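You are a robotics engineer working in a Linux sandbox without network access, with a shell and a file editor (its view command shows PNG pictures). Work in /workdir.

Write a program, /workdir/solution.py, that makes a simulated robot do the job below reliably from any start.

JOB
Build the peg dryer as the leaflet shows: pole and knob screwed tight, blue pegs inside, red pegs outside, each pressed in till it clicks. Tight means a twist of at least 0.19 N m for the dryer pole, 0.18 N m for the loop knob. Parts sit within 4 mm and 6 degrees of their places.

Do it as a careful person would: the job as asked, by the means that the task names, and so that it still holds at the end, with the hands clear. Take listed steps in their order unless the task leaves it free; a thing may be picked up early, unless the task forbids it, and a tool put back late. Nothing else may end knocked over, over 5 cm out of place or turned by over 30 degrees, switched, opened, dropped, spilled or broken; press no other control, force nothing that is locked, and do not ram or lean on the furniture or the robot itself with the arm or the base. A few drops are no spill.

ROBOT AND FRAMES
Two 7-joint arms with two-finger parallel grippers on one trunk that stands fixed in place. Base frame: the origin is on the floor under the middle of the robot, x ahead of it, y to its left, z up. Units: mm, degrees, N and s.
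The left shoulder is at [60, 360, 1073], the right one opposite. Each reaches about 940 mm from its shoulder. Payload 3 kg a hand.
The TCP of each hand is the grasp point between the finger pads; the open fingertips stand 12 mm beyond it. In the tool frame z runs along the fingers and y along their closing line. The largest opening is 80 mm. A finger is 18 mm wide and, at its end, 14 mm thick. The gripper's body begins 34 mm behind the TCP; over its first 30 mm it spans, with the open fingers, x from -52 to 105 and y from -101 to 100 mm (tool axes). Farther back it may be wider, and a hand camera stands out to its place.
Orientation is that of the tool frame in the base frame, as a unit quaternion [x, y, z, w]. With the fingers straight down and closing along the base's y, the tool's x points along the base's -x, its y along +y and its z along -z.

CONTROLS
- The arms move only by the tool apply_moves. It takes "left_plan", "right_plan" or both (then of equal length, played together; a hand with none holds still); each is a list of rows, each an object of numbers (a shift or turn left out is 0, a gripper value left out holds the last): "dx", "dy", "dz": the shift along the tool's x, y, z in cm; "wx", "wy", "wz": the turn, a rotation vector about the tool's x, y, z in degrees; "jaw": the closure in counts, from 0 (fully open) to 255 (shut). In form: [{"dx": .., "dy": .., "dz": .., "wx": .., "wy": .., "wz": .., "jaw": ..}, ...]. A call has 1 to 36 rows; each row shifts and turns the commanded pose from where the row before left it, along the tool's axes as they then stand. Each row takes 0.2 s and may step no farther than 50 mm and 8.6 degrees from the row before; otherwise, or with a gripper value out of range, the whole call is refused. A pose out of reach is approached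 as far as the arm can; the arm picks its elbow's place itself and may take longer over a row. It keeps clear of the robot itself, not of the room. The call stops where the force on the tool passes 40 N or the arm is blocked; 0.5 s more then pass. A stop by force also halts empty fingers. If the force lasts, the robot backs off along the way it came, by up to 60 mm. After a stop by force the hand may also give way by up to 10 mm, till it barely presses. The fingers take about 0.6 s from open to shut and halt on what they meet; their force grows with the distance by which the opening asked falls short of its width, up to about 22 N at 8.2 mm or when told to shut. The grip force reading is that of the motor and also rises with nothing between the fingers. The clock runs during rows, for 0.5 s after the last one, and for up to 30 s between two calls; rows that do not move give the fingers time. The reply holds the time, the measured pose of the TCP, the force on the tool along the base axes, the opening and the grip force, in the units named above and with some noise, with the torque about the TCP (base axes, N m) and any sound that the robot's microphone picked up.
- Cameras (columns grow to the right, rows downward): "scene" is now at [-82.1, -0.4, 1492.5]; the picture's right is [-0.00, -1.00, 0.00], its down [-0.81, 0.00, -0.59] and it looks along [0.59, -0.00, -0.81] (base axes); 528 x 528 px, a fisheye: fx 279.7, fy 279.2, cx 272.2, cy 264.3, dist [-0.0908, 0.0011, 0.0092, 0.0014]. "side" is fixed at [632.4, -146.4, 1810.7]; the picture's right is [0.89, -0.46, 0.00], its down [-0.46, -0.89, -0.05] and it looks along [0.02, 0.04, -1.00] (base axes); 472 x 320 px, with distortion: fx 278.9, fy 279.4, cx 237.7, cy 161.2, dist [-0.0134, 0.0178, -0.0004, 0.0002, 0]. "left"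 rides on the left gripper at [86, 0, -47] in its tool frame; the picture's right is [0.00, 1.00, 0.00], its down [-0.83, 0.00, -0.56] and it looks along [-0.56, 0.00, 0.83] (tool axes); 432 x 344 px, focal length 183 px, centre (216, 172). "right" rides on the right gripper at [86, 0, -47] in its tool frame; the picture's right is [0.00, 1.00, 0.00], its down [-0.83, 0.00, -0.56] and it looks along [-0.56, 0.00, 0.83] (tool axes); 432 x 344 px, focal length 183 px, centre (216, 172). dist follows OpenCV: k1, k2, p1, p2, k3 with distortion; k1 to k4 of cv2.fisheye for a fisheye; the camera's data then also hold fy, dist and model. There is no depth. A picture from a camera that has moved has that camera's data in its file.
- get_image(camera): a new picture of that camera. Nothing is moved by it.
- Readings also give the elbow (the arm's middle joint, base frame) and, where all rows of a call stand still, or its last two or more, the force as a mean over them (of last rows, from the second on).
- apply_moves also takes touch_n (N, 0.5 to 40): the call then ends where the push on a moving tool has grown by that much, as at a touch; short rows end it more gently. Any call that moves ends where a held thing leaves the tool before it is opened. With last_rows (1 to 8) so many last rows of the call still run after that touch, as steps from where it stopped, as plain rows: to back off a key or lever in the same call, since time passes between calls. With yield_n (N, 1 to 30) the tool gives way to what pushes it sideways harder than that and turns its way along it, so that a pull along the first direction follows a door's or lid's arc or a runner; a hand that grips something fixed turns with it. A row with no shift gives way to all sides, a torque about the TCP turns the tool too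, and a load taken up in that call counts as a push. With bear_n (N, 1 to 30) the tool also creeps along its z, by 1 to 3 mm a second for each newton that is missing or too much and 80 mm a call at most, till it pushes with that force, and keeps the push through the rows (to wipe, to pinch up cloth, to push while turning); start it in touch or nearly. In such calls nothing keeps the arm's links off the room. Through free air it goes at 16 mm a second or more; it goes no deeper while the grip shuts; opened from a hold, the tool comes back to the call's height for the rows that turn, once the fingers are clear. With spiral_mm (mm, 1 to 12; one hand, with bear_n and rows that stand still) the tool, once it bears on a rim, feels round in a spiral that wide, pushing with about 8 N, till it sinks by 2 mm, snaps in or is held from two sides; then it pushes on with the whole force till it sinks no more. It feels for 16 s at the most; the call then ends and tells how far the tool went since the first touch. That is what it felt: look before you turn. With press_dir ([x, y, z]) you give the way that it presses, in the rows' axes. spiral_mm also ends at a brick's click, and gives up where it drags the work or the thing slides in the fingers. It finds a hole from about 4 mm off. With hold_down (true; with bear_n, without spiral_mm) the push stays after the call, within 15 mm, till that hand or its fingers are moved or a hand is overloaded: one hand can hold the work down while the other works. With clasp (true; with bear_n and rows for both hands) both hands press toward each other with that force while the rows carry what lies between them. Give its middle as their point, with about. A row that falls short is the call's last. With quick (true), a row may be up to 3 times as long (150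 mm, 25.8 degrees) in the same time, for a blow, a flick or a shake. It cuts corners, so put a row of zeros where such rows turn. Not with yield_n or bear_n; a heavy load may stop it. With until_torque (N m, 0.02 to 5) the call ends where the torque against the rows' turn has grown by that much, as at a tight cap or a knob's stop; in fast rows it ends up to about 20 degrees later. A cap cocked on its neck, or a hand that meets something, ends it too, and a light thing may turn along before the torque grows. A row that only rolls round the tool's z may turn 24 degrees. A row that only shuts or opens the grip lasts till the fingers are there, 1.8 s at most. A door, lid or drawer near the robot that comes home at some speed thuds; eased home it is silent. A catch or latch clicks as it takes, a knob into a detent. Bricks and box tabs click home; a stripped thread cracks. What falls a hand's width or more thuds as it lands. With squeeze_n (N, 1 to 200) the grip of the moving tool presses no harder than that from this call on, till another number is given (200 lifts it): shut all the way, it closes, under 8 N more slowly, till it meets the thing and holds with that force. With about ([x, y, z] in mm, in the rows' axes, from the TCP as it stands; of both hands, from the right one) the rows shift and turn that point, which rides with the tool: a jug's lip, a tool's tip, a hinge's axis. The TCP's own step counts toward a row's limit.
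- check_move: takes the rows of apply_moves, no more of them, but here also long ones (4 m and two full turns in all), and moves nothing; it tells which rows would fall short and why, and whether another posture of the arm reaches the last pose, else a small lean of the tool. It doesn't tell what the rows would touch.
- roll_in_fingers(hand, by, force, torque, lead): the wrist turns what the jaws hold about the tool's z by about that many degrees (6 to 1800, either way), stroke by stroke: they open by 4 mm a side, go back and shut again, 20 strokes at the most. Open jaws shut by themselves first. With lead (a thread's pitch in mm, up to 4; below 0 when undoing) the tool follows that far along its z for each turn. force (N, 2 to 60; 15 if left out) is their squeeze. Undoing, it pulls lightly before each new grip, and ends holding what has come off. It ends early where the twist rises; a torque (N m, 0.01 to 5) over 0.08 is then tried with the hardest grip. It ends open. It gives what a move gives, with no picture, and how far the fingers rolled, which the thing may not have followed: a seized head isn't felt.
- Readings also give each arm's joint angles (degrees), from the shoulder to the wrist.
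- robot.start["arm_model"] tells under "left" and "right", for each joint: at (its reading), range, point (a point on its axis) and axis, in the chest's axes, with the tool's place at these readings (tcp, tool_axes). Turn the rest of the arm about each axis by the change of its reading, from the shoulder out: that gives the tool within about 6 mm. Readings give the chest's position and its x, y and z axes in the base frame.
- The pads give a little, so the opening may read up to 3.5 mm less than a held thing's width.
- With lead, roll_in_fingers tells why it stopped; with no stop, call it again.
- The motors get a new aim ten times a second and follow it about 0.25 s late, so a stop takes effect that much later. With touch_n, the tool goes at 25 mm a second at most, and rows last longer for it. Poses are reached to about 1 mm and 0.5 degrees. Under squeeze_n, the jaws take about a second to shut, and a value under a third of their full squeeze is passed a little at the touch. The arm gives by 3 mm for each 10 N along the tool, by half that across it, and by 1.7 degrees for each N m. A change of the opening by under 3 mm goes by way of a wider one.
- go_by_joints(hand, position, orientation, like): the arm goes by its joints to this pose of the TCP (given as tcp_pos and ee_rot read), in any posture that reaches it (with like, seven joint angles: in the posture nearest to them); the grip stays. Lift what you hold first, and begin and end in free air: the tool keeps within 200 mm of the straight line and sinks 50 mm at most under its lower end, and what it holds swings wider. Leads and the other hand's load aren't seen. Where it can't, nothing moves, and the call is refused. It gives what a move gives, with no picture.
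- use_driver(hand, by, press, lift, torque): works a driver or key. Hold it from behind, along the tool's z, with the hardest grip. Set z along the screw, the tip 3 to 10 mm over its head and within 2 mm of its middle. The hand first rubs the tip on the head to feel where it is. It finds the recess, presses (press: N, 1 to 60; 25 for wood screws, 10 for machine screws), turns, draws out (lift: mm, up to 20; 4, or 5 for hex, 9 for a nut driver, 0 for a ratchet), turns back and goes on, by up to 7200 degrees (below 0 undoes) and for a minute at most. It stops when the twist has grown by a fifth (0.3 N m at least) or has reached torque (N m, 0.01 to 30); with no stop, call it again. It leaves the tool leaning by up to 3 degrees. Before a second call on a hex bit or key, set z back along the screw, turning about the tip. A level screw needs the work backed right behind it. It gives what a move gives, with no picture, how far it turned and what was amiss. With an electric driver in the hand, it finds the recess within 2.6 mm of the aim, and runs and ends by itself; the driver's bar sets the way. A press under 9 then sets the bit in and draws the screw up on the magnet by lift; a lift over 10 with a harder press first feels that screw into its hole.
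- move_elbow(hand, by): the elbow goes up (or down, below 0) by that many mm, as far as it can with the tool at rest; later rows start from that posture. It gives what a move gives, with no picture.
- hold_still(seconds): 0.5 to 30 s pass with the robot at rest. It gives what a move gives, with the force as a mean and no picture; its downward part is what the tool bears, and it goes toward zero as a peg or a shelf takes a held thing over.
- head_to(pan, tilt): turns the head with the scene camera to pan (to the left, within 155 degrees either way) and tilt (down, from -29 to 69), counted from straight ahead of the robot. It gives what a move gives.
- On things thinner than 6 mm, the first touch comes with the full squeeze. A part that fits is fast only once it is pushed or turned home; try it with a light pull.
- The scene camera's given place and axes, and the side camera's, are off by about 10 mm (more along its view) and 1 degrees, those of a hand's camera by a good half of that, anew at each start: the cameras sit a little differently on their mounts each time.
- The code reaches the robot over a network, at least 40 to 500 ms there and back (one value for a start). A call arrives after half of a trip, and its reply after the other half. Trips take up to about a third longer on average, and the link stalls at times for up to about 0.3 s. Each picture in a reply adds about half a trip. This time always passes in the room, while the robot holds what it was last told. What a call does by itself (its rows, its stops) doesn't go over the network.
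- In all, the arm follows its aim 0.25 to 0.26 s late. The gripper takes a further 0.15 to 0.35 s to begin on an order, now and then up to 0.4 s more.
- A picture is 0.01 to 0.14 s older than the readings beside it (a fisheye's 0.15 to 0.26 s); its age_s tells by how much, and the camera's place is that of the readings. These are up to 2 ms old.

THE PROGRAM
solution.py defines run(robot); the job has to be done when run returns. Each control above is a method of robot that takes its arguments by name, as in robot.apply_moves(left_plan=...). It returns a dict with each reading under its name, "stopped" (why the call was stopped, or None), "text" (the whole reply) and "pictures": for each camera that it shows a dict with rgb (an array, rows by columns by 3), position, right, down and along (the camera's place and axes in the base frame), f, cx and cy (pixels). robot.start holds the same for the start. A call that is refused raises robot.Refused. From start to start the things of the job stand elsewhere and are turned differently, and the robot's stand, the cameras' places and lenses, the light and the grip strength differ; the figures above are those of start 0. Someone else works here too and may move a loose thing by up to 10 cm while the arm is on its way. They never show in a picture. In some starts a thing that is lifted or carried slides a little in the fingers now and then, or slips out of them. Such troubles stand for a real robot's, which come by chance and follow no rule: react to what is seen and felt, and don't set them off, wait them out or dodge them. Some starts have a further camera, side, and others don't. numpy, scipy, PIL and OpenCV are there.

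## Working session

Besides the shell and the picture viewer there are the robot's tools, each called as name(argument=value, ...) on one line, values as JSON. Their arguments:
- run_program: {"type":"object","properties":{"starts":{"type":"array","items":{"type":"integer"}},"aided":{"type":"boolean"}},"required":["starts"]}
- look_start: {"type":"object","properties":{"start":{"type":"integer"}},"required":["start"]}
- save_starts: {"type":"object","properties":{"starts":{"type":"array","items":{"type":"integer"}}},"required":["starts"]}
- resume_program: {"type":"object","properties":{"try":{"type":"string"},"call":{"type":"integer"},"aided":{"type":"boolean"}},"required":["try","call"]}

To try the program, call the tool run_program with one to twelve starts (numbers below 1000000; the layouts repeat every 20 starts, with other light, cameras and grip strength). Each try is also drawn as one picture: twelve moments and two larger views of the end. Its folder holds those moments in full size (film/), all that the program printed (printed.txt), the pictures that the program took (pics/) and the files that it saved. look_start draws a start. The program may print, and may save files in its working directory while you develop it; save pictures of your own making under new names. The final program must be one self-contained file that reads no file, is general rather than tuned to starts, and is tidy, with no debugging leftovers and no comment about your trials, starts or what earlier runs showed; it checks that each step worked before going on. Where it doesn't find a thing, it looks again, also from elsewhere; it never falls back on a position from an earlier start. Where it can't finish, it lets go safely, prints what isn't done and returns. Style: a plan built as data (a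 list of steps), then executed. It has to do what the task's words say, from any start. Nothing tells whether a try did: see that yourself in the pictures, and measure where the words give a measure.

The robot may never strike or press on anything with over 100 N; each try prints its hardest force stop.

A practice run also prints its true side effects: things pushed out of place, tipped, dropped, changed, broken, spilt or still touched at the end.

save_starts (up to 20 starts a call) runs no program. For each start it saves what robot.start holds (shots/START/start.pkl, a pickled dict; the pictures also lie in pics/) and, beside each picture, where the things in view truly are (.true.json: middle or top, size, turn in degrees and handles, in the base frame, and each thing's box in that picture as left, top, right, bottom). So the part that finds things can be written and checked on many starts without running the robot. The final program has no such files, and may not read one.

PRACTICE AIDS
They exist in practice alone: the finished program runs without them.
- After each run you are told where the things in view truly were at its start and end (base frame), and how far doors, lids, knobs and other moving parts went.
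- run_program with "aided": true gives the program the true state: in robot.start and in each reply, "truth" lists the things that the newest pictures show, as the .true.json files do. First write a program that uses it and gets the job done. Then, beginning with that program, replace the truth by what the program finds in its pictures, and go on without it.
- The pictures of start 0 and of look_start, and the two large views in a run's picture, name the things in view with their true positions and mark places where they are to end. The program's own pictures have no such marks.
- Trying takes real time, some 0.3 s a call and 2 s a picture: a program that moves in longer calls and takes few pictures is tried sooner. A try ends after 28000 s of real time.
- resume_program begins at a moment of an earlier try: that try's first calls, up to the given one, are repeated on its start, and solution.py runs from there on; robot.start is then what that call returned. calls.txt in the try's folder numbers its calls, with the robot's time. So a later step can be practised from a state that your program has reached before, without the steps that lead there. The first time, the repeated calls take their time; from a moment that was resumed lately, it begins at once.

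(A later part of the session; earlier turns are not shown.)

```bash
cd /workdir && cat src/c_hand.py src/d_parts.py
```

```text
# ----------------------------------------------------------------------------------------
# Arms

ROW_KEYS = ("dx", "dy", "dz", "wx", "wy", "wz")
STRETCH = 713
WRIST_TURN = 156
SHUT = 0.5


class Hand:
    """One arm with its gripper and camera.  aim is the commanded pose and pose the measured one.
    load is the part in the fingers, grasp the way it was taken, and hold its pose in the tool frame."""

    def __init__(self, robot, side):
        self.robot, self.side, self.sign = robot, side, 1 if side == "left" else -1
        self.shoulder = np.array(robot.start["chest position"]) + [60, 360 * self.sign, 0]
        self.load = self.grasp = self.hold = self.gripped = None
        self.read(robot.start)
        self.aim, self.mount = self.pose, np.eye(4)
        self.offset = place_of(self.pose @ CAMERA) - robot.start["pictures"][side]["position"]

    def read(self, reply):
        self.pose = shift(*reply[self.side + "_tcp_pos"])
        self.pose[:3, :3] = Rotation.from_quat(reply[self.side + "_ee_rot"]).as_matrix()
        self.force, self.elbow = (np.array(reply[self.side + key]) for key in ("_ft_force", "_elbow"))
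        self.width, self.text = reply[self.side + "_width"], reply["text"]
        if self.load:
            self.load.pose = self.pose @ self.hold

    def look(self):
        picture = self.robot.get_image(camera=self.side)["pictures"][self.side]
        self.offset += 0.15 * np.clip(place_of(self.pose @ CAMERA) - picture["position"] - self.offset, -0.5, 0.5)
        nominal = shift(*(picture["position"] + self.offset))
        axes = np.array([picture[key] for key in ("right", "down", "along")]).T
        nominal[:3, :3] = Rotation.from_matrix(axes).as_matrix()
        return View(self, picture, nominal)

    def holds(self, width):
        """Whether the shut fingers are as far apart as a thing of that width would keep them."""
        return max(SHUT, width - 4.5) < self.width < width + 3

    def heard_click(self):
        return "snap" in self.text or "click" in self.text

    def bearing(self, point):
        return np.degrees(np.arctan2(point[1] - self.shoulder[1], point[0] - self.shoulder[0]))

    def split(self, pose):
        """The tool's lean as a rotation vector, its yaw, and that yaw as counted from the wrist's middle."""
        upright = pose @ turn(y=180)
        middle = self.bearing(place_of(pose) - 207 * pose[:3, 2]) - 45 * self.sign
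        twist = wrap(yaw_of(upright) - middle)
        return rotvec(upright @ turn(z=-middle - twist)), middle + twist, twist

    def yaw(self, pose):
        return self.split(pose)[1]

    def twist(self, pose):
        return self.split(pose)[2]

    def wrist(self, pose):
        axis = pose[:3, 2]
        flange = place_of(pose) - 207 * axis
        back = self.shoulder - flange
        back -= axis * (back @ axis)
        return flange + 88 * back / norm(back)

    def slack(self, pose):
        """What the arm has to spare at the pose: mm of stretch, or degrees of a wrist joint."""
        forearm = self.wrist(pose) - self.shoulder
        return min(STRETCH - norm(forearm), norm(forearm) - 300, WRIST_TURN - abs(self.twist(pose)),
                   angle_between(forearm, pose[:3, 2]) - 35)

    def between(self, start, end, pace=np.inf, count=None):
        """Poses on the straight way to the end, at most pace mm and a row's turn apart."""
        (lean, yaw, _), (last_lean, last_yaw, _) = self.split(start), self.split(end)
        way = place_of(end) - place_of(start)
        count = count or int(max(norm(way) / pace, (abs(last_yaw - yaw) + norm(last_lean - lean)) / 8.2)) + 1
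        return [shift(*(place_of(start) + part * way)) @ turn(*(lean + part * (last_lean - lean)))
                @ down(yaw + part * (last_yaw - yaw)) for part in np.arange(1, count + 1) / count]

    def raise_elbow(self):
        """Brings the elbow back over the line from shoulder to wrist, if it has wandered aside."""
        aside = np.cross([0, 0, 1], self.wrist(self.pose) - self.shoulder)
        if abs((self.elbow - self.shoulder) @ aside) > 70 * norm(aside):
            with contextlib.suppress(self.robot.Refused):
                self.read(self.robot.move_elbow(hand=self.side, by=150))

    def path(self):
        return Path(self)

    def play(self, rows, poses, **options):
        """Sends the rows, which lead through the poses.  Returns whether a touch or a torque ended them early."""
        reply = self.robot.apply_moves(**{self.side + "_plan": rows}, **options)
        self.read(reply)
        stopped, miss = reply["stopped"] or "", inv(poses[-1]) @ self.pose
        if "row's line" in stopped:
            number = re.search(r"in row (\d+)", self.text)
            self.aim = self.reached(poses[:int(number.group(1)) + 1] if number else poses)
        elif stopped or "out of reach" in self.text:
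            self.aim = self.pose
        else:
            share = 0.25 * (norm(self.force) < 2.5)
            self.aim = poses[-1] @ shift(*(share * place_of(miss))) @ turn(*(share * rotvec(miss)))
        if "left the tool" in stopped:
            self.load = None
            raise Trouble("the part slipped out of the fingers")
        if stopped and "asked" not in stopped:
            raise Trouble(stopped)
        if "out of reach" in self.text and norm(place_of(miss)) > 4 and not stopped:
            raise Trouble("a pose was out of reach")
        return bool(stopped)

    def reached(self, poses):
        """The pose on the line of the last move through the poses that is nearest to the tool."""
        end = place_of(poses[-1])
        ways = [end - place_of(pose) for pose in reversed(poses)]
        way = next((way / norm(way) for way in ways if norm(way) > 0.01), np.zeros(3))
        return shift(*(way * ((place_of(self.pose) - end) @ way))) @ poses[-1]


class Path:
    """The rows of one hand's motion, put together move by move."""

    def __init__(self, hand):
        self.hand, self.poses, self.rows = hand, [hand.aim], []

    def add(self, pose):
        step = inv(self.poses[-1]) @ pose
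        self.rows.append(dict(zip(ROW_KEYS, np.round(np.r_[place_of(step) / 10, rotvec(step)], 5).tolist())))
        self.poses.append(pose)
        return self

    def to(self, *goals, pace=40, width=None):
        """Straight moves through the goals, pace mm a row; the fingers go to the width meanwhile."""
        first = len(self.rows)
        for goal in goals:
            for pose in self.hand.between(self.poses[-1], goal, pace):
                self.add(pose)
        if width is not None:
            self.rows[first]["jaw"] = int(round(255 * (1 - width / 80)))
        return self

    def up(self, height, pace):
        return self.to(shift(z=height) @ self.poses[-1], pace=pace)

    def back(self, length, pace):
        return self.to(self.poses[-1] @ shift(z=-length), pace=pace)

    def jaw(self, width):
        return self.to(self.poses[-1], width=width)

    def rest(self, count):
        return self.to(*self.poses[-1:] * count)

    def roll(self, angle, pitch=0.0):
        """Turns about the tool's axis, clockwise from above, and follows a thread of that pitch."""
        count = int(abs(angle) / 20) + 1
        for _ in range(count):
            self.add(self.poses[-1] @ turn(z=angle / count) @ shift(z=pitch * angle / 360 / count))
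        return self

    def swing(self, axis, angle, step, pitch=0.0):
        """Turns clockwise about an upright line through the point axis, step degrees a row."""
        count = int(abs(angle) / step) + 1
        motion = about(shift(*axis), turn(z=-angle / count) @ shift(z=-pitch * angle / 360 / count))
        for _ in range(count):
            self.add(motion @ self.poses[-1])
        return self

    def run(self, **options):
        """Returns whether a touch or a torque, as asked for in the options, ended the motion early."""
        return any(self.hand.play(self.rows[first:first + 36], self.poses[first:first + 37], **options)
                   for first in range(0, len(self.rows), 36))


def cheapest(options, extra, tolerance=0):
    """The least total cost, within the tolerance, and the thing that has it.  Options are pairs of a cost
    and a thing; extra tells what a thing costs besides, and is asked only while that can matter."""
    least, best = np.inf, None
    for cost, thing in sorted(options, key=lambda option: option[0]):
        if cost + tolerance >= least:
            break
        cost += extra(thing)
        if cost < least:
            least, best = cost, thing
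    return least, best


class Clutter:
    """What a hand has to keep off: the bodies and the table.  Gaps are told up to 30 mm."""

    def __init__(self, hand, bodies, table):
        self.hand, self.bodies, self.table, self.costs = hand, bodies, table, {}
        points = np.vstack([np.zeros((1, 3))] + [body.points for body in bodies])
        self.points = points[np.unique(np.round(points / 4), axis=0, return_index=True)[1]]

    def side_gap(self, body, lowest):
        """The gap between the body and those edges that are higher than lowest."""
        near = self.points[self.points[:, 2] > lowest]
        near = near[norm(near - body.middle, axis=1) < body.shape.radius + 30]
        return body.distance(near).min(initial=30)

    def face_gap(self, body):
        """The gap between the body's edges and the faces round it."""
        points = body.points
        return min([30, points[:, 2].min() - self.table] + [b.distance(points).min() for b in body.near(self.bodies, 16)])

    def arm_gap(self, pose):
        """The gap round palm, wrist and forearm.  The wrist's housing bulges towards the robot's middle."""
        hand, palm = self.hand, palm_at(pose)
        wrist, lowest = hand.wrist(pose), palm.points[:, 2].min()
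        along = hand.shoulder - wrist
        axes = np.array([axis / norm(axis) for axis in (along, hand.sign * np.cross(along, pose[:3, 2]))])
        floor = wrist[2] + min(0, 75 * axes[1, 2]) - 58
        high = self.points[self.points[:, 2] > floor - 30] - wrist
        housing = norm(high - np.clip(high @ axes.T, [-30, 0], [250, 75]) @ axes, axis=1).min(initial=88) - 58
        return min(housing, self.side_gap(palm, lowest - 30), min(floor, lowest) - self.table)

    def gap(self, pose, width):
        """The gap round the whole hand and its load."""
        hand = self.hand
        riders = [fingers_at(pose, width)] + ([hand.load.copy(pose @ hand.hold)] if hand.load else [])
        return min([self.arm_gap(pose)] + [min(self.face_gap(body), self.side_gap(body, body.points[:, 2].min() - 30))
                                           for body in riders])

    def cost(self, poses, width, margin=1.5):
        """How awkward the poses are to work at; infinite if one is out of reach or too close to something."""
        worst = 0
        for pose in poses:
            key = (np.round(pose, 2) + 0.0).tobytes(), width, margin
            if key not in self.costs:
                self.costs[key] = self.pose_cost(pose, width, margin)
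            worst = max(worst, self.costs[key])
            if worst == np.inf:
                break
        return worst

    def pose_cost(self, pose, width, margin):
        slack = self.hand.slack(pose)
        if slack < margin:
            return np.inf
        fingers = fingers_at(pose, width)
        wide, side = self.arm_gap(pose), self.side_gap(fingers, fingers.points[:, 2].min() + 3)
        if wide < 1.5 + margin or side < margin or self.face_gap(fingers) < margin - 3:
            return np.inf
        return 0.5 * max(0, 20 - slack) + 2 * max(0, 15 - wide) + 2 * max(0, 6 - side)



class Route:
    """The search for a hand's way to a goal that stays within reach and clear of everything.
    Where an end is close to something, the gap has to widen with the distance from that end."""

    def __init__(self, clutter, goal, width):
        self.clutter, self.hand, self.width, self.legs = clutter, clutter.hand, width, {}
        self.ends = self.hand.aim, goal
        self.gaps = [(place_of(pose), clutter.gap(pose, width)) for pose in self.ends]
        self.least_slack = min(0, self.hand.slack(self.hand.aim)) - 2

    def is_free(self, pose, margin):
        needed = min([margin] + [min(gap, gap / 2) - 1 + norm(place_of(pose) - end) / 6 for end, gap in self.gaps])
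        return self.hand.slack(pose) > self.least_slack and self.clutter.gap(pose, self.width) > needed

    def is_clear(self, start, end, margin):
        key = start.tobytes(), end.tobytes(), margin
        if key not in self.legs:
            poses = self.hand.between(start, end, margin)
            self.legs[key] = all(self.is_free(pose, margin) for first in (3, 1, 2, 0) for pose in poses[first::4])
        return self.legs[key]

    def exits(self, pose):
        backs = [[pose], [pose, pose @ shift(z=-80)]] if lean_of(pose) > 20 else [[pose]]
        return [way + [shift(z=rise) @ way[-1]] * (rise > 0) for way in backs for rise in (10, *range(0, 300, 30))
                if way[-1][2, 3] + rise < max(self.clutter.table + 380, pose[2, 3] + 1)]

    def plain(self, margin):
        """The shortest free way that goes back along the fingers, up, across and in again; or None.
        It swerves towards the shoulder only if it must, since that takes a load near the table's edge."""
        home, ways = (self.hand.shoulder - place_of(self.ends[1])) * [1, 1, 0], []
        for out, into, pull in itertools.product(*map(self.exits, self.ends), (0, 45, 90, 180)):
            swerve = shift(*(pull * home / norm(home))) @ self.hand.between(out[-1], into[-1], count=2)[0]
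            way = out + [swerve] * (pull > 0) + into[::-1]
            length = sum(norm(place_of(b) - place_of(a)) for a, b in zip(way, way[1:]))
            ways.append((length + pull * (10 if self.hand.load else 0), way))
        for _, way in sorted(ways, key=lambda option: option[0]):
            legs = list(zip(way, way[1:]))
            if all(self.is_clear(*leg, margin) for leg in legs[:1] + legs[:0:-1]):
                return way[1:]
        return None

    def grow(self, tree, target, margin):
        """Goes towards the target from the tree's nearest tip, as far as that is free.  A tree is a list of
        ways from its root.  Returns the new way, and whether it ends at the target."""
        way = min(tree, key=lambda way: separation(way[-1], target))
        poses = self.hand.between(way[-1], target, margin)
        free = list(itertools.takewhile(lambda pose: self.is_free(pose, margin), poses))
        arrived = len(free) == len(poses)
        if arrived or len(free) > 1:
            way = way + [target if arrived else free[len(free) * 2 // 3]]
            tree.append(way)
        return way, arrived

    def winding(self, margin):
        """A free way of any shape, from trees that grow at both ends until they meet; or None."""
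        trees, random = [[[end]] for end in self.ends], np.random.default_rng(0)
        for count in range(1200):
            x, y, z, lean_x, lean_y, yaw = random.normal([-20, 0, 50, 0, 0, 0], [80, 80, 80, 20, 20, 40]) * random.random() * 1.5
            tips = trees[count % 2]
            tip = tips[random.integers(len(tips))][-1]
            out, _ = self.grow(tips, shift(x, y, z) @ about(shift(*place_of(tip)), turn(lean_x, lean_y, yaw)) @ tip, margin)
            into, met = self.grow(trees[1 - count % 2], out[-1], margin) if out[-1] is tips[-1][-1] else (None, False)
            if met:
                return self.shortened((out + into[-2::-1])[::1 - 2 * (count % 2)], margin)
        return None

    def shortened(self, way, margin):
        if len(way) == 1:
            return []
        last = next(index for index in range(len(way) - 1, 0, -1) if index == 1 or self.is_clear(way[0], way[index], 2 * margin))
        return [way[last]] + self.shortened(way[last:], margin)
# ----------------------------------------------------------------------------------------
# The parts: how they lie, how they are gripped and where they go

MOST_LEAN = 62

# By how much the fingers may be askew to a part that they will turn straight as they shut.
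SKEWS = (0, -25, 25, -50, 50)

# How the fingers take a resting part: its width there, the point of the part over which they close, the height
# of their tips above the part's lowest point, the hand's yaws, skews and sideways lean, and what that grip costs.
Pinch = namedtuple("Pinch", "width point tips yaws skews roll cost", defaults=[(0,), (0,), 0, 0])

# A way in which a part rests on a level surface: how often it must be laid down anew before it can go to its
# seat, how it is turned, its pinches, the hand's pitch for taking it on, and the slants at which it may be let go.
Rest = namedtuple("Rest", "stage turned pinches onward slants", defaults=[(), 0, (0,)])

# How many there are, how high above the table they wait, the turn after which a grip repeats,
# how far the hand may lean at the seat, and the rests.
Kind = namedtuple("Kind", "count stand period lean rests")

UPRIGHT, AXIS, BOTH_WAYS = np.eye(4), (0, 0, 0), (0, 180)
PEG_KIND = Kind(4, 8, 0, 32, [
    Rest(0, UPRIGHT, [Pinch(20, AXIS, 57.5)], slants=()),
    Rest(1, turn(y=85.1), [Pinch(20, (0, 0, 62), 1.5, BOTH_WAYS), Pinch(12.5, (0, 0, 33), 1.5, BOTH_WAYS, SKEWS, cost=30),
                           Pinch(66, (0, 0, 33), 1, (90, 270), cost=60)], -45),
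    Rest(2, turn(y=180), [Pinch(12, AXIS, 42)], -45, ())])
KINDS = {
    "foot": Kind(1, 0, 0, 32, [Rest(0, UPRIGHT, [Pinch(28, AXIS, 15.5)])]),
    "dish": Kind(1, 0, 0, 32, [Rest(0, UPRIGHT, [Pinch(3.5, (0, 68.2, 0), 4.5, BOTH_WAYS)])]),
    "pole": Kind(1, 8, 0, 12, [Rest(0, UPRIGHT, [Pinch(12, AXIS, 157)]),
                               Rest(1, turn(y=89.1), [Pinch(12, (0, 0, 166), 2, BOTH_WAYS, SKEWS),
                                                      *[Pinch(22, (0, 0, z), 4, BOTH_WAYS, SKEWS, cost=40) for z in (35, 85)]], -45)]),
    "hub": Kind(1, 0, 90, 32, [Rest(0, UPRIGHT, [Pinch(56, AXIS, 14.5)], slants=(0, 15, 30)),
                               Rest(1, turn(y=90), [Pinch(56, (0, 0, 16), 24, BOTH_WAYS), Pinch(22, (0, 0, 11), 36, (90, 270), SKEWS, cost=40)], -45)]),
    "arm": Kind(4, 3, 360, 12, [
        Rest(0, UPRIGHT, [Pinch(22, (18, 0, 0), 20), Pinch(22, (18, 0, 0), 20, (180,), cost=25),
                          *[Pinch(24.5, (50, 0, 0), 15, BOTH_WAYS, roll=roll, cost=40) for roll in (-16, 16)],
                          *[Pinch(22, (x, 0, 0), 20, BOTH_WAYS, SKEWS, cost=60) for x in (18, 78)]], slants=()),
        Rest(0, turn(y=8.7)),
        Rest(1, turn(y=90), [Pinch(22, (22, 0, 30), 79, (180, 0))], 45),
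        *[Rest(2, turn(x=side), [Pinch(12, (x, 0, 23), 2, (180, 0), SKEWS) for x in (25, 78)], -45) for side in (-90, 90)],
        Rest(2, turn(x=180), [Pinch(22, (x, 0, 23), 1.5, (180, 0), SKEWS) for x in (25, 78)], -45)]),
    "disc": Kind(1, 0, 0, 32, [Rest(0, UPRIGHT, [Pinch(54, AXIS, 1.5)])]),
    "knob": Kind(1, 0, 0, 12, [Rest(0, UPRIGHT, [Pinch(30, AXIS, 3)], slants=(0, 15, 30)),
                               Rest(1, turn(y=90), [Pinch(30, (0, 0, 12), 3, BOTH_WAYS, SKEWS[:3]), Pinch(43, (0, 0, 21.5), 6, (90, 270), cost=60)], -45),
                               *[Rest(1, turn(y=90) @ turn(z=angle), slants=()) for angle in (45, 90, 135)]]),
    "blue peg": PEG_KIND,
    "red peg": PEG_KIND,
}

# A way to take a part: what it costs, the tool's pose in the part's frame once the fingers are shut and before,
# and how far apart they are then and before.
Grasp = namedtuple("Grasp", "cost pose approach width opening")


def opening_for(width):
    return min(80, width + (16 if width > 5 else 22))


def grounded(kind, turned):
    """The pose of a part that is turned that way and lies on the plane z = 0, over the origin."""
    points = moved(turned, SHAPES[kind].points)
    middle = (points.min(0) + points.max(0)) / 2
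    return shift(-middle[0], -middle[1], 0 if np.allclose(turned, UPRIGHT) else -points[:, 2].min()) @ turned


@functools.lru_cache(None)
def rest_grasps(kind, index, onward):
    """The grasps for one of a kind's rests in which the hand keeps clear of the part; with onward, just the usual one."""
    rest, found = KINDS[kind].rests[index], []
    part = Body(kind, grounded(kind, rest.turned))
    choices = [(pinch, *choice) for pinch in rest.pinches
               for choice in itertools.product(pinch.yaws, pinch.skews, steps(60 * (not pinch.roll), 15))]
    for pinch, yaw, skew, pitch in [(*choices[0][:3], rest.onward)] if onward else choices:
        x, y, _ = place_of(part.pose @ shift(*pinch.point))
        height = pinch.tips + 12 * np.cos(np.radians(pitch)) + 9 * abs(np.sin(np.radians(pitch)))
        tool, approach = (shift(x, y, height) @ turn(x=pinch.roll) @ down(yaw + angle, pitch) for angle in (0, skew))
        opening = opening_for((pinch.width + 24 * abs(np.sin(np.radians(skew)))) / np.cos(np.radians(skew)))
        if part.clearance([palm_at(tool), palm_at(approach), fingers_at(approach, max(pinch.width + 6, opening - 10))]) > 1:
            awkward = abs(pitch - rest.onward) * (0.8 if pitch >= rest.onward else 1.2) + 2 * abs(skew)
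            found.append(Grasp(pinch.cost + awkward, inv(part.pose) @ tool, inv(part.pose) @ approach, pinch.width, opening))
    return found


def rest_of(part):
    """Which of its kind's rests the part is nearest to, and the turns about its own axis that match it with that rest."""
    kind, up = KINDS[part.kind], part.pose[2, :3]
    level = turn(z=np.degrees(np.arctan2(up[1], up[0]))) if kind.period == 0 and tilt_of(part.pose) > 1 else UPRIGHT
    matches = [(angle_between(up, (level @ spin)[:3, :3] @ rest.turned[2, :3]), index, level @ spin)
               for index, rest in enumerate(kind.rests) if rest.pinches for spin in spins(kind.period)]
    least, best, _ = min(matches, key=lambda match: match[0])
    return best, [spin for angle, index, spin in matches if index == best and angle < least + 1]


def grasps(part, onward=False):
    index, turns = rest_of(part)
    return [grasp._replace(pose=spin @ grasp.pose, approach=spin @ grasp.approach)
            for spin in turns for grasp in rest_grasps(part.kind, index, onward)]


def attitudes(kind, hold, stage):
    """How a part that is held so can be laid down in a rest of that stage: the slant, and the part's pose over
    the origin when it is let go and when it has settled."""
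    found = []
    for rest in KINDS[kind].rests:
        turned = min((rest.turned @ spin for spin in spins(KINDS[kind].period)), key=lambda pose: lean_of(pose @ inv(hold)))
        for slant in rest.slants if rest.stage == stage else ():
            tool = min((turned @ inv(hold) @ turn(y=angle) for angle in (-slant, slant)), key=lean_of)
            if lean_of(tool) < MOST_LEAN:
                found.append((slant, grounded(kind, tool @ hold), grounded(kind, turned)))
    return found


# A part's place on the dryer: the part it goes on, the pose of the opening in that part's frame, how far the new
# part's origin ends below that opening, how far above its end it begins to go in, how far above its end it may
# come to rest, and the pitch of its thread.
Seat = namedtuple("Seat", "name kind onto mouth depth entry play pitch", defaults=[0])

ARMS = {"arm 1": 0, "arm 2": 180, "arm 3": 90, "arm 4": 270}
SEATS = {seat.name: seat for seat in [
    Seat("foot", "foot", None, None, 0, 0, 3),
    Seat("dish", "dish", "foot", shift(z=14), 0, 22, 3),
    Seat("pole", "pole", "foot", shift(z=22), 0, 14, 9, pitch=1.5),
    Seat("hub", "hub", "pole", shift(z=182), 42, 57, 3),
    *[Seat(name, "arm", "hub", turn(z=angle) @ shift(18, 0, 22), 17, 17, 4) for name, angle in ARMS.items()],
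    Seat("disc", "disc", "pole", shift(z=182), 8, 23, 2.5),
    Seat("knob", "knob", "pole", shift(z=183), 0, 14, 10, pitch=1.25),
    *[Seat("%s on %s" % (kind, name), kind, name, shift(along, 0, 29), 54, 54, 5)
      for kind, along in (("blue peg", 55), ("red peg", 101)) for name in ARMS],
]}
```

```bash
cd /workdir && cat src/b_vision.py; cat dev/build.py dev/wrap.py dev/x_drop.py
```

```text
# ----------------------------------------------------------------------------------------
# Vision

CAMERA = shift(85.8, 0, -47.45) @ turn(y=-34.2) @ turn(z=90)
TILE = 60
SCATTER = np.vstack([np.zeros(6), np.random.default_rng(0).normal(size=(1000, 6))]) * [1, 1, 1, 1.5, 1.5, 1.5]
Sighting = namedtuple("Sighting", "view body points pixels normals sides weights")


class View:
    """A picture of a hand camera, with the hand's pose and load at that moment."""

    def __init__(self, hand, picture, nominal):
        self.hand, self.nominal, self.tool = hand, nominal, nominal @ inv(CAMERA)
        self.load = hand.load and hand.load.copy(self.tool @ hand.hold)
        self.riders = [palm_at(self.tool), fingers_at(self.tool, hand.width)] + ([self.load] if self.load else [])
        self.focal, self.centre = picture["f"], np.array([picture["cx"], picture["cy"]]) - 0.5
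        self.rgb = cv2.GaussianBlur(np.asarray(picture["rgb"], np.float32), (0, 0), 0.6)
        self.size = np.array(self.rgb.shape[1::-1])
        red, green, blue = cv2.split(self.rgb)
        total, least, most = red + green + blue + 24, self.rgb.min(2) + 8, self.rgb.max(2) + 8
        white = (np.log(least) + least / most) / 0.35
        self.colours = {"teal": np.maximum(green - red, 0) / total / 0.12,
                        "red": np.maximum(red - 2 * green + np.minimum(blue, red / 2), 0) / total / 0.16,
                        "blue": np.maximum(blue - green, 0) / total / 0.10,
                        "white": np.maximum(white, np.float32(np.percentile(white, 12)))}

    @property
    def pose(self):
        return self.nominal @ self.hand.mount

    def project(self, points):
        local = moved(inv(self.pose), points)
        return local[..., :2] / np.maximum(local[..., 2:], 1.0) * self.focal + self.centre

    def rays(self, pixels):
        return np.c_[(pixels - self.centre) / self.focal, np.ones(len(pixels))] @ self.pose[:3, :3].T

    def inside(self, pixels, margin=3):
        return ((pixels > margin) & (pixels < self.size - 1 - margin)).all(-1)

    def sample(self, image, pixels):
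        pixels = pixels.astype(np.float32)
        return cv2.remap(image, pixels[..., 0], pixels[..., 1], cv2.INTER_LINEAR, borderMode=cv2.BORDER_REPLICATE)

    def without(self, bodies):
        """The view with the bodies painted over in the colour round them, so that they are not found again."""
        view = copy.copy(self)
        view.colours = {name: image.copy() for name, image in self.colours.items()}
        for body in bodies:
            mask = np.zeros(self.rgb.shape[:2], np.uint8)
            for solid in body.shape.solids:
                pixels = self.project(moved(body.pose, solid.edges(np.full(3, 1e3))[:, :3]))
                if self.inside(pixels, -40).any():
                    cv2.fillConvexPoly(mask, cv2.convexHull(np.int32(pixels[self.inside(pixels, -40)])), 1)
            inner, outer = (cv2.dilate(mask, np.ones((size, size))) > 0 for size in (5, 11))
            if (outer & ~inner).any():
                image = view.colours[body.shape.colour]
                image[inner] = np.median(image[outer & ~inner])
        return view

    def edges(self, body, others):
        """The body's visible edge points; for each, a step of one pixel across the edge, and
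        whether that step leads out of the body's outline (1), into it (-1) or neither (0)."""
        eye = place_of(self.pose)
        local_eye = moved(inv(body.pose), eye[None])[0]
        rows = np.vstack([solid.edges(local_eye) for solid in body.shape.solids])
        points, along = moved(body.pose, rows[:, :3]), rows[:, 3:] @ body.pose[:3, :3].T
        keep = self.inside(self.project(points)) & ~body.hides(eye, points)
        points, along = points[keep], along[keep]
        across = np.cross(along, points - eye)
        across /= norm(across, axis=1)[:, None] + 1e-9
        across *= ((points - eye) @ self.pose[:3, 2])[:, None] / self.focal
        keep = np.ones(len(points), bool)
        for other in [*others, *self.riders]:
            if other is not body:
                for side in (-2, 2) if other.kind == "gripper" else (0,):
                    keep &= ~other.hides(eye, points + side * across)
        points, across = points[keep], across[keep]
        sides = body.hides(eye, points - 1.5 * across, True).astype(int) - body.hides(eye, points + 1.5 * across, True)
        return points, across, sides

    def scores(self, body, others, moves, width, by_colour=True):
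        """How well the picture shows the body after each of the moves (up to 1), judged by the contrast
        width mm to both sides of its edges: in its own colour along the outline, or in any colour."""
        points, across, sides = self.edges(body, others)
        if by_colour:
            points, across = points[sides != 0], (across * sides[:, None])[sides != 0]
        if len(points) < 10:
            return np.zeros(len(moves))
        across = across * np.maximum(1.3, width / norm(across, axis=1))[:, None]
        every = len(points) // (60 if by_colour else 120) + 1
        inner, outer = (self.project(moved(moves, (points + s * across)[::every])) for s in (-1, 1))
        if by_colour:
            image = self.colours[body.shape.colour]
            contrast = np.clip(self.sample(image, inner) - self.sample(image, outer), -1, 1)
        else:
            a, b = self.sample(self.rgb, inner), self.sample(self.rgb, outer)
            contrast = np.tanh(norm(a - b, axis=2) / (0.1 * (a + b).mean(2) + 12))
        return (contrast * self.inside(inner)).mean(1)

    def shows(self, body, others):
        """The share of the body that is in the picture and not behind the hand or another part."""
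        points, eye = body.points[::4], place_of(self.pose)
        seen = self.inside(self.project(points))
        for other in [other for other in others if other.shape.colour] + self.riders:
            if other is not body:
                seen &= ~other.hides(eye, points)
        return seen.mean()

    def sight(self, body, others, reach):
        """Finds the body's edges in the picture, up to reach pixels from where they should be."""
        points, across, sides = self.edges(body, others)
        if not len(points):
            return None
        pixels = self.project(points)
        along = self.project(points + np.cross(across, self.rays(pixels))) - pixels
        normals = np.c_[-along[:, 1], along[:, 0]] / (norm(along, axis=1)[:, None] + 1e-9)
        normals *= np.sign((normals * (self.project(points + across) - pixels)).sum(1))[:, None]
        offsets = steps(reach + 1, 0.25)
        profile = self.sample(self.rgb, pixels[:, None] + offsets[:, None] * normals[:, None])
        slope, offsets = norm(profile[:, 4:] - profile[:, :-4], axis=2), offsets[2:-2]
        left, middle, right = slope[:, :-2], slope[:, 1:-1], slope[:, 2:]
        peaks = middle * (middle >= left) * (middle > right) * np.exp(-0.5 * (offsets[1:-1] / reach) ** 2)
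        best = np.arange(len(points)), peaks.argmax(1)
        left, middle, right = left[best], middle[best], right[best]
        found = offsets[1:-1][best[1]] + 0.125 * (left - right) / np.minimum(left - 2 * middle + right, -1e-6)
        weights = np.clip((middle - 3) / 12, 0, 1) * (peaks[best] > 0)
        return Sighting(self, body, moved(inv(body.pose), points),
                        pixels + np.where(weights > 0, found, 0)[:, None] * normals, normals, sides, weights)


def misses(sighting):
    """How far each edge point of the model lies from the edge in the picture, in pixels."""
    view, body = sighting.view, sighting.body
    return ((view.project(moved(body.pose, sighting.points)) - sighting.pixels) * sighting.normals).sum(1)


class Freedom:
    """A way in which bodies may move together: the spreads of three shifts and three turns along the
    frame's axes.  Without bodies it stands for the camera on its mount."""

    def __init__(self, bodies, frame, spread):
        self.bodies, self.frame, self.spread = bodies, frame, np.maximum(spread, 1e-3)
        self.used = np.zeros(6)

    def slopes(self, sighting, points, pull):
        if self.bodies and sighting.body not in self.bodies:
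            return np.zeros((len(points), 6))
        frame, sign = (self.frame, 1) if self.bodies else (sighting.view.pose, -1)
        axes = frame[:3, :3]
        return sign * np.hstack([pull @ axes, np.radians(np.cross(points - place_of(frame), pull) @ axes)])

    def take(self, step, hand):
        self.used += step
        motion = shift(*step[:3]) @ turn(*step[3:])
        for body in self.bodies:
            body.pose = about(self.frame, motion) @ body.pose
        if not self.bodies:
            hand.mount = hand.mount @ motion

    def scan(self, views, others, rows, width, by_colour=True, judges=None):
        """Takes the row of shifts and turns after which the pictures show the bodies best, and returns its score."""
        moves = about(self.frame, motions(rows))
        scores = np.mean([view.scores(body, others, moves, width, by_colour)
                          for view in views for body in judges or self.bodies], 0)
        best = np.argmax(scores - 0.01 * norm((self.used + rows) / self.spread, axis=1))
        self.take(rows[best], views[0].hand)
        return scores[best]


def adjust(sightings, freedoms, scale):
    """Robust least squares that lays the models' edges on the sighted ones.  Each outline may
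    also look a little swollen or shrunk."""
    count = 6 * len(freedoms)
    stiffness = np.r_[np.concatenate([f.spread for f in freedoms]), np.full(len(sightings), 0.2)] ** -2.0
    for _ in range(3):
        matrix = np.diag(stiffness)
        gradient = stiffness * np.r_[np.concatenate([f.used for f in freedoms]), np.zeros(len(sightings))]
        for index, seen in enumerate(sightings):
            camera, points = seen.view.pose, moved(seen.body.pose, seen.points)
            local = moved(inv(camera), points)
            pull = np.c_[seen.normals, -(seen.normals * local[:, :2]).sum(1) / local[:, 2]]
            pull = (pull * seen.view.focal / local[:, 2:]) @ camera[:3, :3].T
            slopes = np.zeros((len(points), len(stiffness)))
            slopes[:, :count] = np.hstack([f.slopes(seen, points, pull) for f in freedoms])
            slopes[:, count + index] = seen.sides
            error = misses(seen)
            weighted = slopes.T * seen.weights / (1 + (error / scale) ** 2) / 0.7 ** 2
            matrix += weighted @ slopes
            gradient += weighted @ error
        step = -np.linalg.solve(matrix, gradient)
        for index, freedom in enumerate(freedoms):
            freedom.take(step[6 * index:6 * index + 6], sightings[0].view.hand)


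def fit(views, bodies, freedoms, others, reaches=(3, 2, 1.5, 1.25)):
    """Refines the bodies' poses.  Returns, for each body, the share of its outline that the pictures bear out."""
    sightings = []
    for reach in reaches:
        sightings = [view.sight(body, others, reach) for view in views for body in bodies]
        sightings = [seen for seen in sightings if seen]
        if sightings:
            adjust(sightings, freedoms, reach / 3)
    support = {}
    for body in bodies:
        borne = [((np.abs(misses(s)) < 0.8) & (s.weights > 0.1))[s.sides != 0] for s in sightings if s.body is body]
        support[body] = sum(b.sum() for b in borne) / max(12, sum(len(b) for b in borne))
    return support


def sight_frame(view, point):
    """A frame at the point whose z runs along the line of sight."""
    ray = moved(inv(view.pose), point[None])[0]
    axis = np.cross([0, 0, 1], ray / norm(ray))
    frame = view.pose @ turn(*np.degrees(axis * np.arcsin(norm(axis)) / (norm(axis) + 1e-9)))
    frame[:3, 3] = point
    return frame


def fit_mount(views, bodies, others):
    """Finds how the camera sits on its hand, from pictures of bodies that stand on one table.
    Returns by how much that table is higher than was thought, and the bodies that the pictures don't bear out."""
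    sightings, rows = [], grid(steps(20, 2), steps(20, 2), steps(16, 8))
    for view, body in itertools.product(views, bodies):
        if view.shows(body, others) > 0.6 * max(v.shows(body, others) for v in views):
            home = body.pose
            Freedom([body], sight_frame(view, body.middle), [10] * 6).scan([view], others, rows, 2)
            if fit([view], [body], [Freedom([body], body.pose, [3, 3, 3, 0, 0, 3])], others)[body] > 0.55:
                sightings.append(view.sight(body, others, 1.5))
            body.pose = home
    sightings = [seen for seen in sightings if seen]
    if len({seen.view for seen in sightings}) < 4:
        raise Trouble("too few good pictures to adjust the camera")
    table = Freedom(bodies, np.eye(4), [0, 0, 20, 0, 0, 0])
    freedoms = [Freedom([], None, [8, 8, 8, 1, 1, 1]), table]
    freedoms += [Freedom([b], b.pose, [20, 20, 0.2, 0, 0, 10 * (b.shape.period > 0)]) for b in bodies]
    for scale in (10, 3, 1):
        adjust(sightings, freedoms, scale)
    support = fit(views, bodies, freedoms, others, (2, 1.5, 1.25))
    if np.median(list(support.values())) < 0.55:
        raise Trouble("the pictures don't agree on how the camera sits")
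    return table.used[2], [body for body in bodies if support[body] < 0.45]


def best_views(views, body, others):
    """The views that show most of the body, and how much of it the best one shows."""
    shares = np.array([view.shows(body, others) for view in views])
    return [view for view, share in zip(views, shares) if share >= 0.7 * shares.max()], shares.max()


def best_distinct(guesses, others):
    """The best of the guesses, each a score and a body, without those that repeat a better one or
    stand where another part does."""
    kept, outlines = [], []
    for guess in sorted(guesses, key=lambda guess: -guess[0]):
        outline = guess[1].points[::10]
        if all(np.abs(outline - other).max() > 6 for other in outlines) and not overlaps(guess[1], others):
            kept.append(guess)
            outlines.append(outline)
        if len(kept) == 80:
            break
    return kept


def search(views, kind, rests, spots, others):
    """Bodies of a kind that the pictures show near the spots, with their scores, best first.
    A rest is a pose in which such a body may lie at the origin, and the turn after which that repeats."""
    shape, guesses = SHAPES[kind], []
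    views = [view.without([other for other in others if other.kind == kind]) for view in views]
    patch = grid(steps(40, 5), steps(40, 5))[:, :3]
    for view, (rest, period), spot in itertools.product(views, rests, spots):
        pixels = view.project(patch + spot + [0, 0, moved(rest, shape.middle[None])[0, 2]])
        tint = view.sample(view.colours[shape.colour], pixels[None])[0][view.inside(pixels)]
        if len(tint) > 30 and np.ptp(tint) > 0.9:
            rows = grid(steps(TILE / 2, 5), steps(TILE / 2, 5), wz=steps(18 * (period > 0), 9))
            moves, quarters = about(shift(*spot), motions(rows)), (rows[:, :2] > 0) @ [1, 2]
            for yaw in np.arange(0, max(period, 1), 45):
                body = Body(kind, shift(*spot) @ turn(z=yaw) @ rest)
                scores = view.scores(body, others, moves, 4)
                for best in (np.argmax(scores - 2 * (quarters != quarter)) for quarter in range(4)):
                    if scores[best] > 0.35:
                        guesses.append((scores[best], body.copy(moves[best] @ body.pose), period))
    found = []
    for _, body, period in best_distinct(guesses, others):
        (showing, share), frame = best_views(views, body, others), shift(*body.middle)
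        rows = grid(steps(6, 1.5), steps(6, 1.5), wz=steps(6 * (period > 0), 2))
        Freedom([body], frame, [10] * 6).scan(showing, others, rows, 2)
        rows = grid(steps(3, 1), steps(3, 1))
        score = np.mean([Freedom([body.copy()], frame, [10] * 6).scan([view], others, rows, 1.5) for view in showing])
        found.append((score * min(1, share / 0.6), body))
    return best_distinct(found, others)


def polish(views, guess, others, level):
    """Measures a body that was roughly found: as lying level, or else at any height and tilt.
    Returns how well the pictures bear it out (up to 1), and the body."""
    body = guess.copy()
    if not level:
        rivals = [guess.copy() for _ in views]
        scores = [Freedom([rival], sight_frame(view, guess.middle), [200] * 6).scan(views, others, grid(z=steps(50, 2)), 3)
                  for view, rival in zip(views, rivals)]
        body = rivals[int(np.argmax(scores))]
        for size in (6, 6, 3, 3, 1.5):
            Freedom([body], shift(*body.middle), [20] * 6).scan(views, others, SCATTER * size, max(1.5, size / 2))
    views, share = best_views(views, body, others)
    freedom = Freedom([body], shift(*body.middle), [3, 3, 0.3, 0.3, 0.3, 3] if level else [3] * 6)
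    support = fit(views, [body], [freedom], others)[body]
    scores = [freedom.scan(views, others, grid(), 1, by_colour) for by_colour in (True, False)]
    return np.mean([support, *scores]) * min(1, share / 0.5), body


def overlaps(body, others):
    """Whether the body would stand where one of the other parts does."""
    return any(min(a.distance(moved(b.pose, b.shape.core)).min() for a, b in ((body, other), (other, body))) < -1
               for other in body.near(others) if other.shape.colour)


"""build.py final | dev [stop=N] [resume=runs/NNN_startK:step] [extra=file]"""
import sys,glob,pickle,zlib,base64
src=''.join(open(f).read() for f in sorted(glob.glob('/workdir/src/[a-y]_*.py')))
o=dict(a.split('=') for a in sys.argv[2:])
if sys.argv[1]=='dev':
    res=''
    if 'resume' in o:
        run,step=o['resume'].split(':'); d=pickle.load(open('%s/s%02d.pkl'%(run,int(step)),'rb'))
        st=pickle.load(open('/workdir/shots/0/start.pkl','rb')); st['pictures']={k:{'position':v['position']} for k,v in st['pictures'].items()}; d['start']=st
        res=base64.b64encode(zlib.compress(pickle.dumps(d))).decode(); print('resume at call',d['n'])
    src+='\n_STOP=%s\n_RESUME=%r\n'%(o.get('stop','None'),res)+open('/workdir/dev/wrap.py').read()
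    if 'extra' in o: src+=open(o['extra']).read()
open('/workdir/solution.py','w').write(src); compile(src,'s','exec'); print(len(src.split('\n')),'lines')


# ======================= development wrapper (not part of the final program) =======================
import pickle as _pk, time as _tm, traceback as _tb, base64 as _b64, zlib as _zl
np.set_printoptions(precision=2, suppress=True, linewidth=220)
_S = dict(n=0, t=0.0, job=None, views=[], cpu=_tm.process_time(), truth=None)
def _show(T): return np.r_[place_of(T), rotvec(T)]
def _dump(b): return (b.kind, b.pose.copy(), None)
def _state(job):
    return dict(table=job.table, tables=dict(job.tables), loose=[_dump(b) for b in job.loose], homes=[_dump(b) for b in job.homes], spot=job.spot,
                built={k: _dump(b) for k, b in job.built.items()}, tight=set(job.fast), side=job.hand.side if job.hand else None,
                hands={s: dict(mount=h.mount.copy(), offset=h.offset.copy(), aim=h.aim.copy(), pose=h.pose.copy(), width=h.width, hold=h.hold, gripped=h.gripped,
                               grasp=tuple(h.grasp) if h.grasp else None, load=_dump(h.load) if h.load else None) for s, h in job.hands.items()})
def _body(d): return Body(d[0], d[1])
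def _restore(job, st):
    job.table, job.tables, job.fast, job.spot = st['table'], dict(st['tables']), set(st['tight']), st.get('spot', WORK_SPOT)
    job.loose = [_body(d) for d in st.get('homes', [])]; job.place_fixtures()
    job.loose = [_body(d) for d in st['loose']]; job.built = {k: _body(d) for k, d in st['built'].items()}
    for s, h in job.hands.items():
        d = st['hands'][s]
        for k in ('mount', 'offset', 'aim', 'pose', 'width', 'hold', 'gripped'): setattr(h, k, d[k])
        h.load = _body(d['load']) if d['load'] else None
        g = d.get('grasp') or (0, np.eye(4), h.width + 1); h.grasp = Grasp(*g) if len(g) == 5 else Grasp(g[0], g[1], g[1], g[2], opening_for(g[2]))
    job.hand = job.user = job.hands[st['side']] if st['side'] else None
def _flush():
    for rec in _S['views']:
        rec['after'] = _state(_S['job']); _pk.dump(rec, open('v%04d.pkl' % rec['n'], 'wb'))
    _S['views'] = []
def _swivel(r, side):
    h = _S['job'].hands[side]; T = shift(*r[side + '_tcp_pos']); T[:3, :3] = Rotation.from_quat(r[side + '_ee_rot']).as_matrix()
    a = h.wrist(T) - h.shoulder; a /= norm(a); e = np.array(r[side + '_elbow']) - h.shoulder; e -= a * (e @ a)
    return np.degrees(np.arcsin(e @ np.cross([0, 0, 1], a) / norm(e) / norm(a[:2])))
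class _Robot:
    def __init__(s, r): s._r = r; s.start = r.start; s.Refused = r.Refused
    def __getattr__(s, name):
        def call(**k):
            _flush(); _S['n'] += 1
            r = getattr(s._r, name)(**k)
            _S['t'] = r.get('time', _S['t'])
            if name == 'get_image' and k['camera'] in ('left', 'right'):
                pic = dict(r['pictures'][k['camera']]); pic['rgb'] = cv2.imencode('.png', np.asarray(pic['rgb']))[1].tobytes()
                _S['views'].append(dict(n=_S['n'], side=k['camera'], pic=pic, truth=r.get('truth'), before=_state(_S['job']))); _S['truth'] = r.get('truth')
                print('  #%d look %s' % (_S['n'], k['camera']))
            elif name in ('apply_moves', 'move_elbow'):
                side = k.get('hand') or ('left' if 'left_plan' in k else 'right')
                ex = [l[:160] for l in r['text'].split('\n') if not l.startswith(('time', 'left_', 'right_', 'chest', 'head pan', 'left joints', 'right joints', 'stops so far')) and 'as much as was asked' not in l and l.strip()]
                T = np.eye(4); T[:3, :3] = Rotation.from_quat(r[side + '_ee_rot']).as_matrix(); T = T @ turn(y=180)
                print('  #%d t%.0f %s%s%s' % (_S['n'], _S['t'], side[0].upper(), len(k[side + '_plan']) if side + '_plan' in k else 'ELBOW', ' TOUCH' if r['stopped'] else ''), r[side + '_tcp_pos'], 'yaw %.0f tilt %.1f' % (yaw_of(T), tilt_of(T)),
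                      'F', r[side + '_ft_force'], 'T', r[side + '_torque'], 'w', r[side + '_width'], 'q7 %.0f' % r[side + '_joint angles'][6], 'sw %.0f' % _swivel(r, side), ('>> ' + ' | '.join(ex)) if ex else '')
            return r
        return call
_NAMES = {'foot': 'weighted foot', 'dish': 'drip dish', 'pole': 'dryer pole', 'hub': 'square hub', 'arm': 'dryer arm', 'disc': 'lock disc', 'knob': 'loop knob', 'blue peg': 'fork peg', 'red peg': 'fork peg'}
def _vs(b):
    c = [t for t in _S['truth'] or [] if t['name'] == _NAMES.get(b.kind)]
    if not c: return ''
    t = min(c, key=lambda t: norm(b.middle - t['centre']))
    return '(est-true %s tilt %s)' % (np.round(b.middle - t['centre'], 1), t['tilt'])
def _yaws(): return 'YAWS ' + ' '.join('%s %s' % (t['name'].split()[-1], t.get('turn', t.get('yaw'))) for t in _S['truth'] or [] if t['name'].split()[-1] in ('foot', 'pole', 'knob', 'hub'))
def _after(cls, name, fn):
    old = getattr(cls, name) if cls else globals()[name]
    def new(*a, **k):
        t = _tm.process_time(); _S['scans'] = _S['scans'][-6:]; r = old(*a, **k); fn(r, _tm.process_time() - t, *a, **k); return r
    setattr(cls, name, new) if cls else globals().__setitem__(name, new)
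_S['scans'] = []; _S['fits'] = []; _S['support'] = {}
def _fitlog(r, dt, *a, **k): _S['support'] = {b.kind[:4]: round(float(v), 2) for b, v in r.items()}; _S['fits'] = _S['fits'][-1:] + [round(float(list(r.values())[0]), 2)]
def _desc(b): return '%s %s tilt %.0f' % (b.kind, np.round(b.middle), tilt_of(b.pose))
_after(Freedom, 'scan', lambda r, dt, f, *a, **k: _S['scans'].append((round(float(r), 2), f.used.copy())))
_after(None, 'fit', _fitlog)
_after(None, 'search', lambda r, dt, v, kind, *a, **k: print('    search %s %.1fs' % (kind, dt), ['%.2f@%d,%d,%d' % (s, *b.middle) for s, b in r[:7]]))
_after(None, 'polish', lambda r, dt, v, g, o, level: r[0] > 0.6 and print('    polish %.2f' % r[0], 'level' if level else 'free', _desc(r[1]), _vs(r[1])))
_after(Bench, 'identify', lambda r, dt, j, v, kind, near: print('    identify %.1fs missing %d' % (dt, j.missing(kind)), _desc(j.loose[-1]) if j.loose else ''))
_after(None, 'fit_mount', lambda r, dt, v, bodies, o: print('    mount %.1fs' % dt, _show(v[0].hand.mount), 'rise %.2f' % r[0], 'doubtful', [_desc(b) for b in r[1]], 'offset', v[0].hand.offset, len(v), _S['support'], *['\n       %s %s %s' % (b.kind, _show(b.pose)[[0, 1, 2, 5]], _vs(b)) for b in bodies]))
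_after(Bench, 'locate', lambda r, dt, j, p, *a: print('    locate %s moved %.2f scores' % (p.kind, r), _S['scans'][-4][0], _S['scans'][-1][0], 'any', _S['scans'][-2][0], 'supports', _S['fits'], _show(p.pose)[[0, 1, 2, 5]], _vs(p)))
_after(Bench, 'check_load', lambda r, dt, j, v: print('    load', r, 'scores', _S['scans'][-3][0], _S['scans'][-1][0], 'supports', _S['fits'], _S['scans'][-1][1][[0, 2, 4]], 'SLID' if j.hand.gripped is j.hand.hold else '', 'hold-anchor', _show(j.hand.hold @ inv(j.hand.gripped)), _vs(v.load), '%.1fs' % dt))
_after(Bench, 'track_dryer', lambda r, dt, j, *a, **k: print('    dryer %.1fs table %.2f' % (dt, j.table), _S['support'], ' '.join('%s%s' % (n[0] + n[-1], np.round(np.r_[place_of(b.pose), yaw_of(b.pose), tilt_of(b.pose)], 1)[:2 if n in ('foot', 'dish', 'pole') else 5]) for n, b in j.built.items() if n in ('foot', 'pole', 'hub')), _vs(j.built.get('pole', j.built['foot'])), _yaws()))
_after(Bench, 'height_in', lambda r, dt, j, seat, v: print('    seated', seat.name, r, 'score %.2f' % _S['scans'][-1][0], _S['scans'][-1][1], _vs(j.built[seat.name])))
_after(Job, 'lower', lambda r, dt, j, place: print('    lowered', j.hand.load.kind, 'off', place_of(j.hand.load.pose) - place_of(place.pose)))
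_after(Route, 'plain', lambda r, dt, c, m: (dt > 1.5 or not r) and print('    route plain %d %.1fs' % (m, dt), r and len(r)))
_after(Route, 'winding', lambda r, dt, c, m: print('    route winding %.1fs' % dt, r and len(r)))
_after(Job, 'carry_dryer', lambda r, dt, j, spot: print('    carried dryer to', spot, j.built['foot'].middle))
_after(Job, 'plan', lambda r, dt, j, parts, seat: print('    plan %.1fs' % dt, r and '%s %s cost %.0f width %.0f yaw %.0f lean %.0f' % (_desc(r[1]), r[0].side, r[2].cost, r[2].width, r[0].yaw(r[1].pose @ r[2].pose), lean_of(r[1].pose @ r[2].pose))))
_after(Job, 'place_for_load', lambda r, dt, j, *a: r and r.settled is not None and print('    resting place %.1fs' % dt, _desc(j.hand.load.copy(r.pose)), 'lean %.0f' % lean_of(r.pose @ inv(j.hand.hold))))
_init = Job.__init__
def _newinit(j, robot): _init(j, robot); _S['job'] = j
Job.__init__ = _newinit
_attempt = attempt
def attempt(job, robot, step):
    i = next((i for i, s in enumerate(PLAN) if s is step), -1)
    _pk.dump(dict(state=_state(job), n=_S['n'], step=i), open('s%02d.pkl' % i, 'wb'))
    print('== STEP %d %s (call %d, t %.0f, cpu %.0f)' % (i, step.title, _S['n'], _S['t'], _tm.process_time() - _S['cpu']))
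    if i == _STOP: raise SystemExit
    return _attempt(job, robot, step)
_run = run
def run(robot):
    try:
        if _RESUME:
            d = _pk.loads(_zl.decompress(_b64.b64decode(_RESUME))); r = _Robot(robot)
            r.start = d['start']; job = Job(r); _restore(job, d['state']); _S['n'] = d['n']
            for step in PLAN[d['step']:]:
                if not attempt(job, r, step): print('FAILED'); break
        else: _run(_Robot(robot))
    except SystemExit: pass
    except Exception: print(_tb.format_exc())
    _flush(); print('== END t %.0f cpu %.0f' % (_S['t'], _tm.process_time() - _S['cpu']))

# ---- injected drops: _DROPS maps a word of the kind to the chance that its first carry ends in a drop
_D = dict(rng=None, at=None, done=set())
_bring = Job.bring
def _newbring(job, seat):
    if _D['rng'] is None: _D['rng'] = np.random.default_rng(int(abs(job.hand.offset.sum()) * 1e6) % 100000)
    if seat.name not in _D['done']:
        _D['done'].add(seat.name)
        if _D['rng'].random() < _DROPS.get(seat.kind.split()[-1], 0): _D['at'] = _D['rng'].random()
    return _bring(job, seat)
Job.bring = _newbring
_play = Hand.play
def _newplay(hand, rows, poses, **o):
    if _D['at'] is None or not hand.load: return _play(hand, rows, poses, **o)
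    k = max(0, int(_D['at'] * (len(rows) - 2)) - 2); _D['at'] = None
    rows, poses = [dict(r) for r in rows[:k + 3]], poses[:k + 4]
    rows[k]['jaw'] = int(255 * (1 - min(80, hand.width + 12) / 80))
    print('!!!! INJECTED DROP', hand.load.kind, 'row', k, 'at', place_of(poses[-2]))
    hand.load = None
    _play(hand, rows, poses)
    hand.path().jaw(0).run()
    raise Trouble('the part slipped out of the fingers')
Hand.play = _newplay
_attempt2 = attempt
def attempt(job, robot, step):
    ok = _attempt2(job, robot, step)
    if not ok and 'peg' in step.title:
        print('!!!! STEP FAILED, going on'); job.hand.load = None
        return True
    return ok
```

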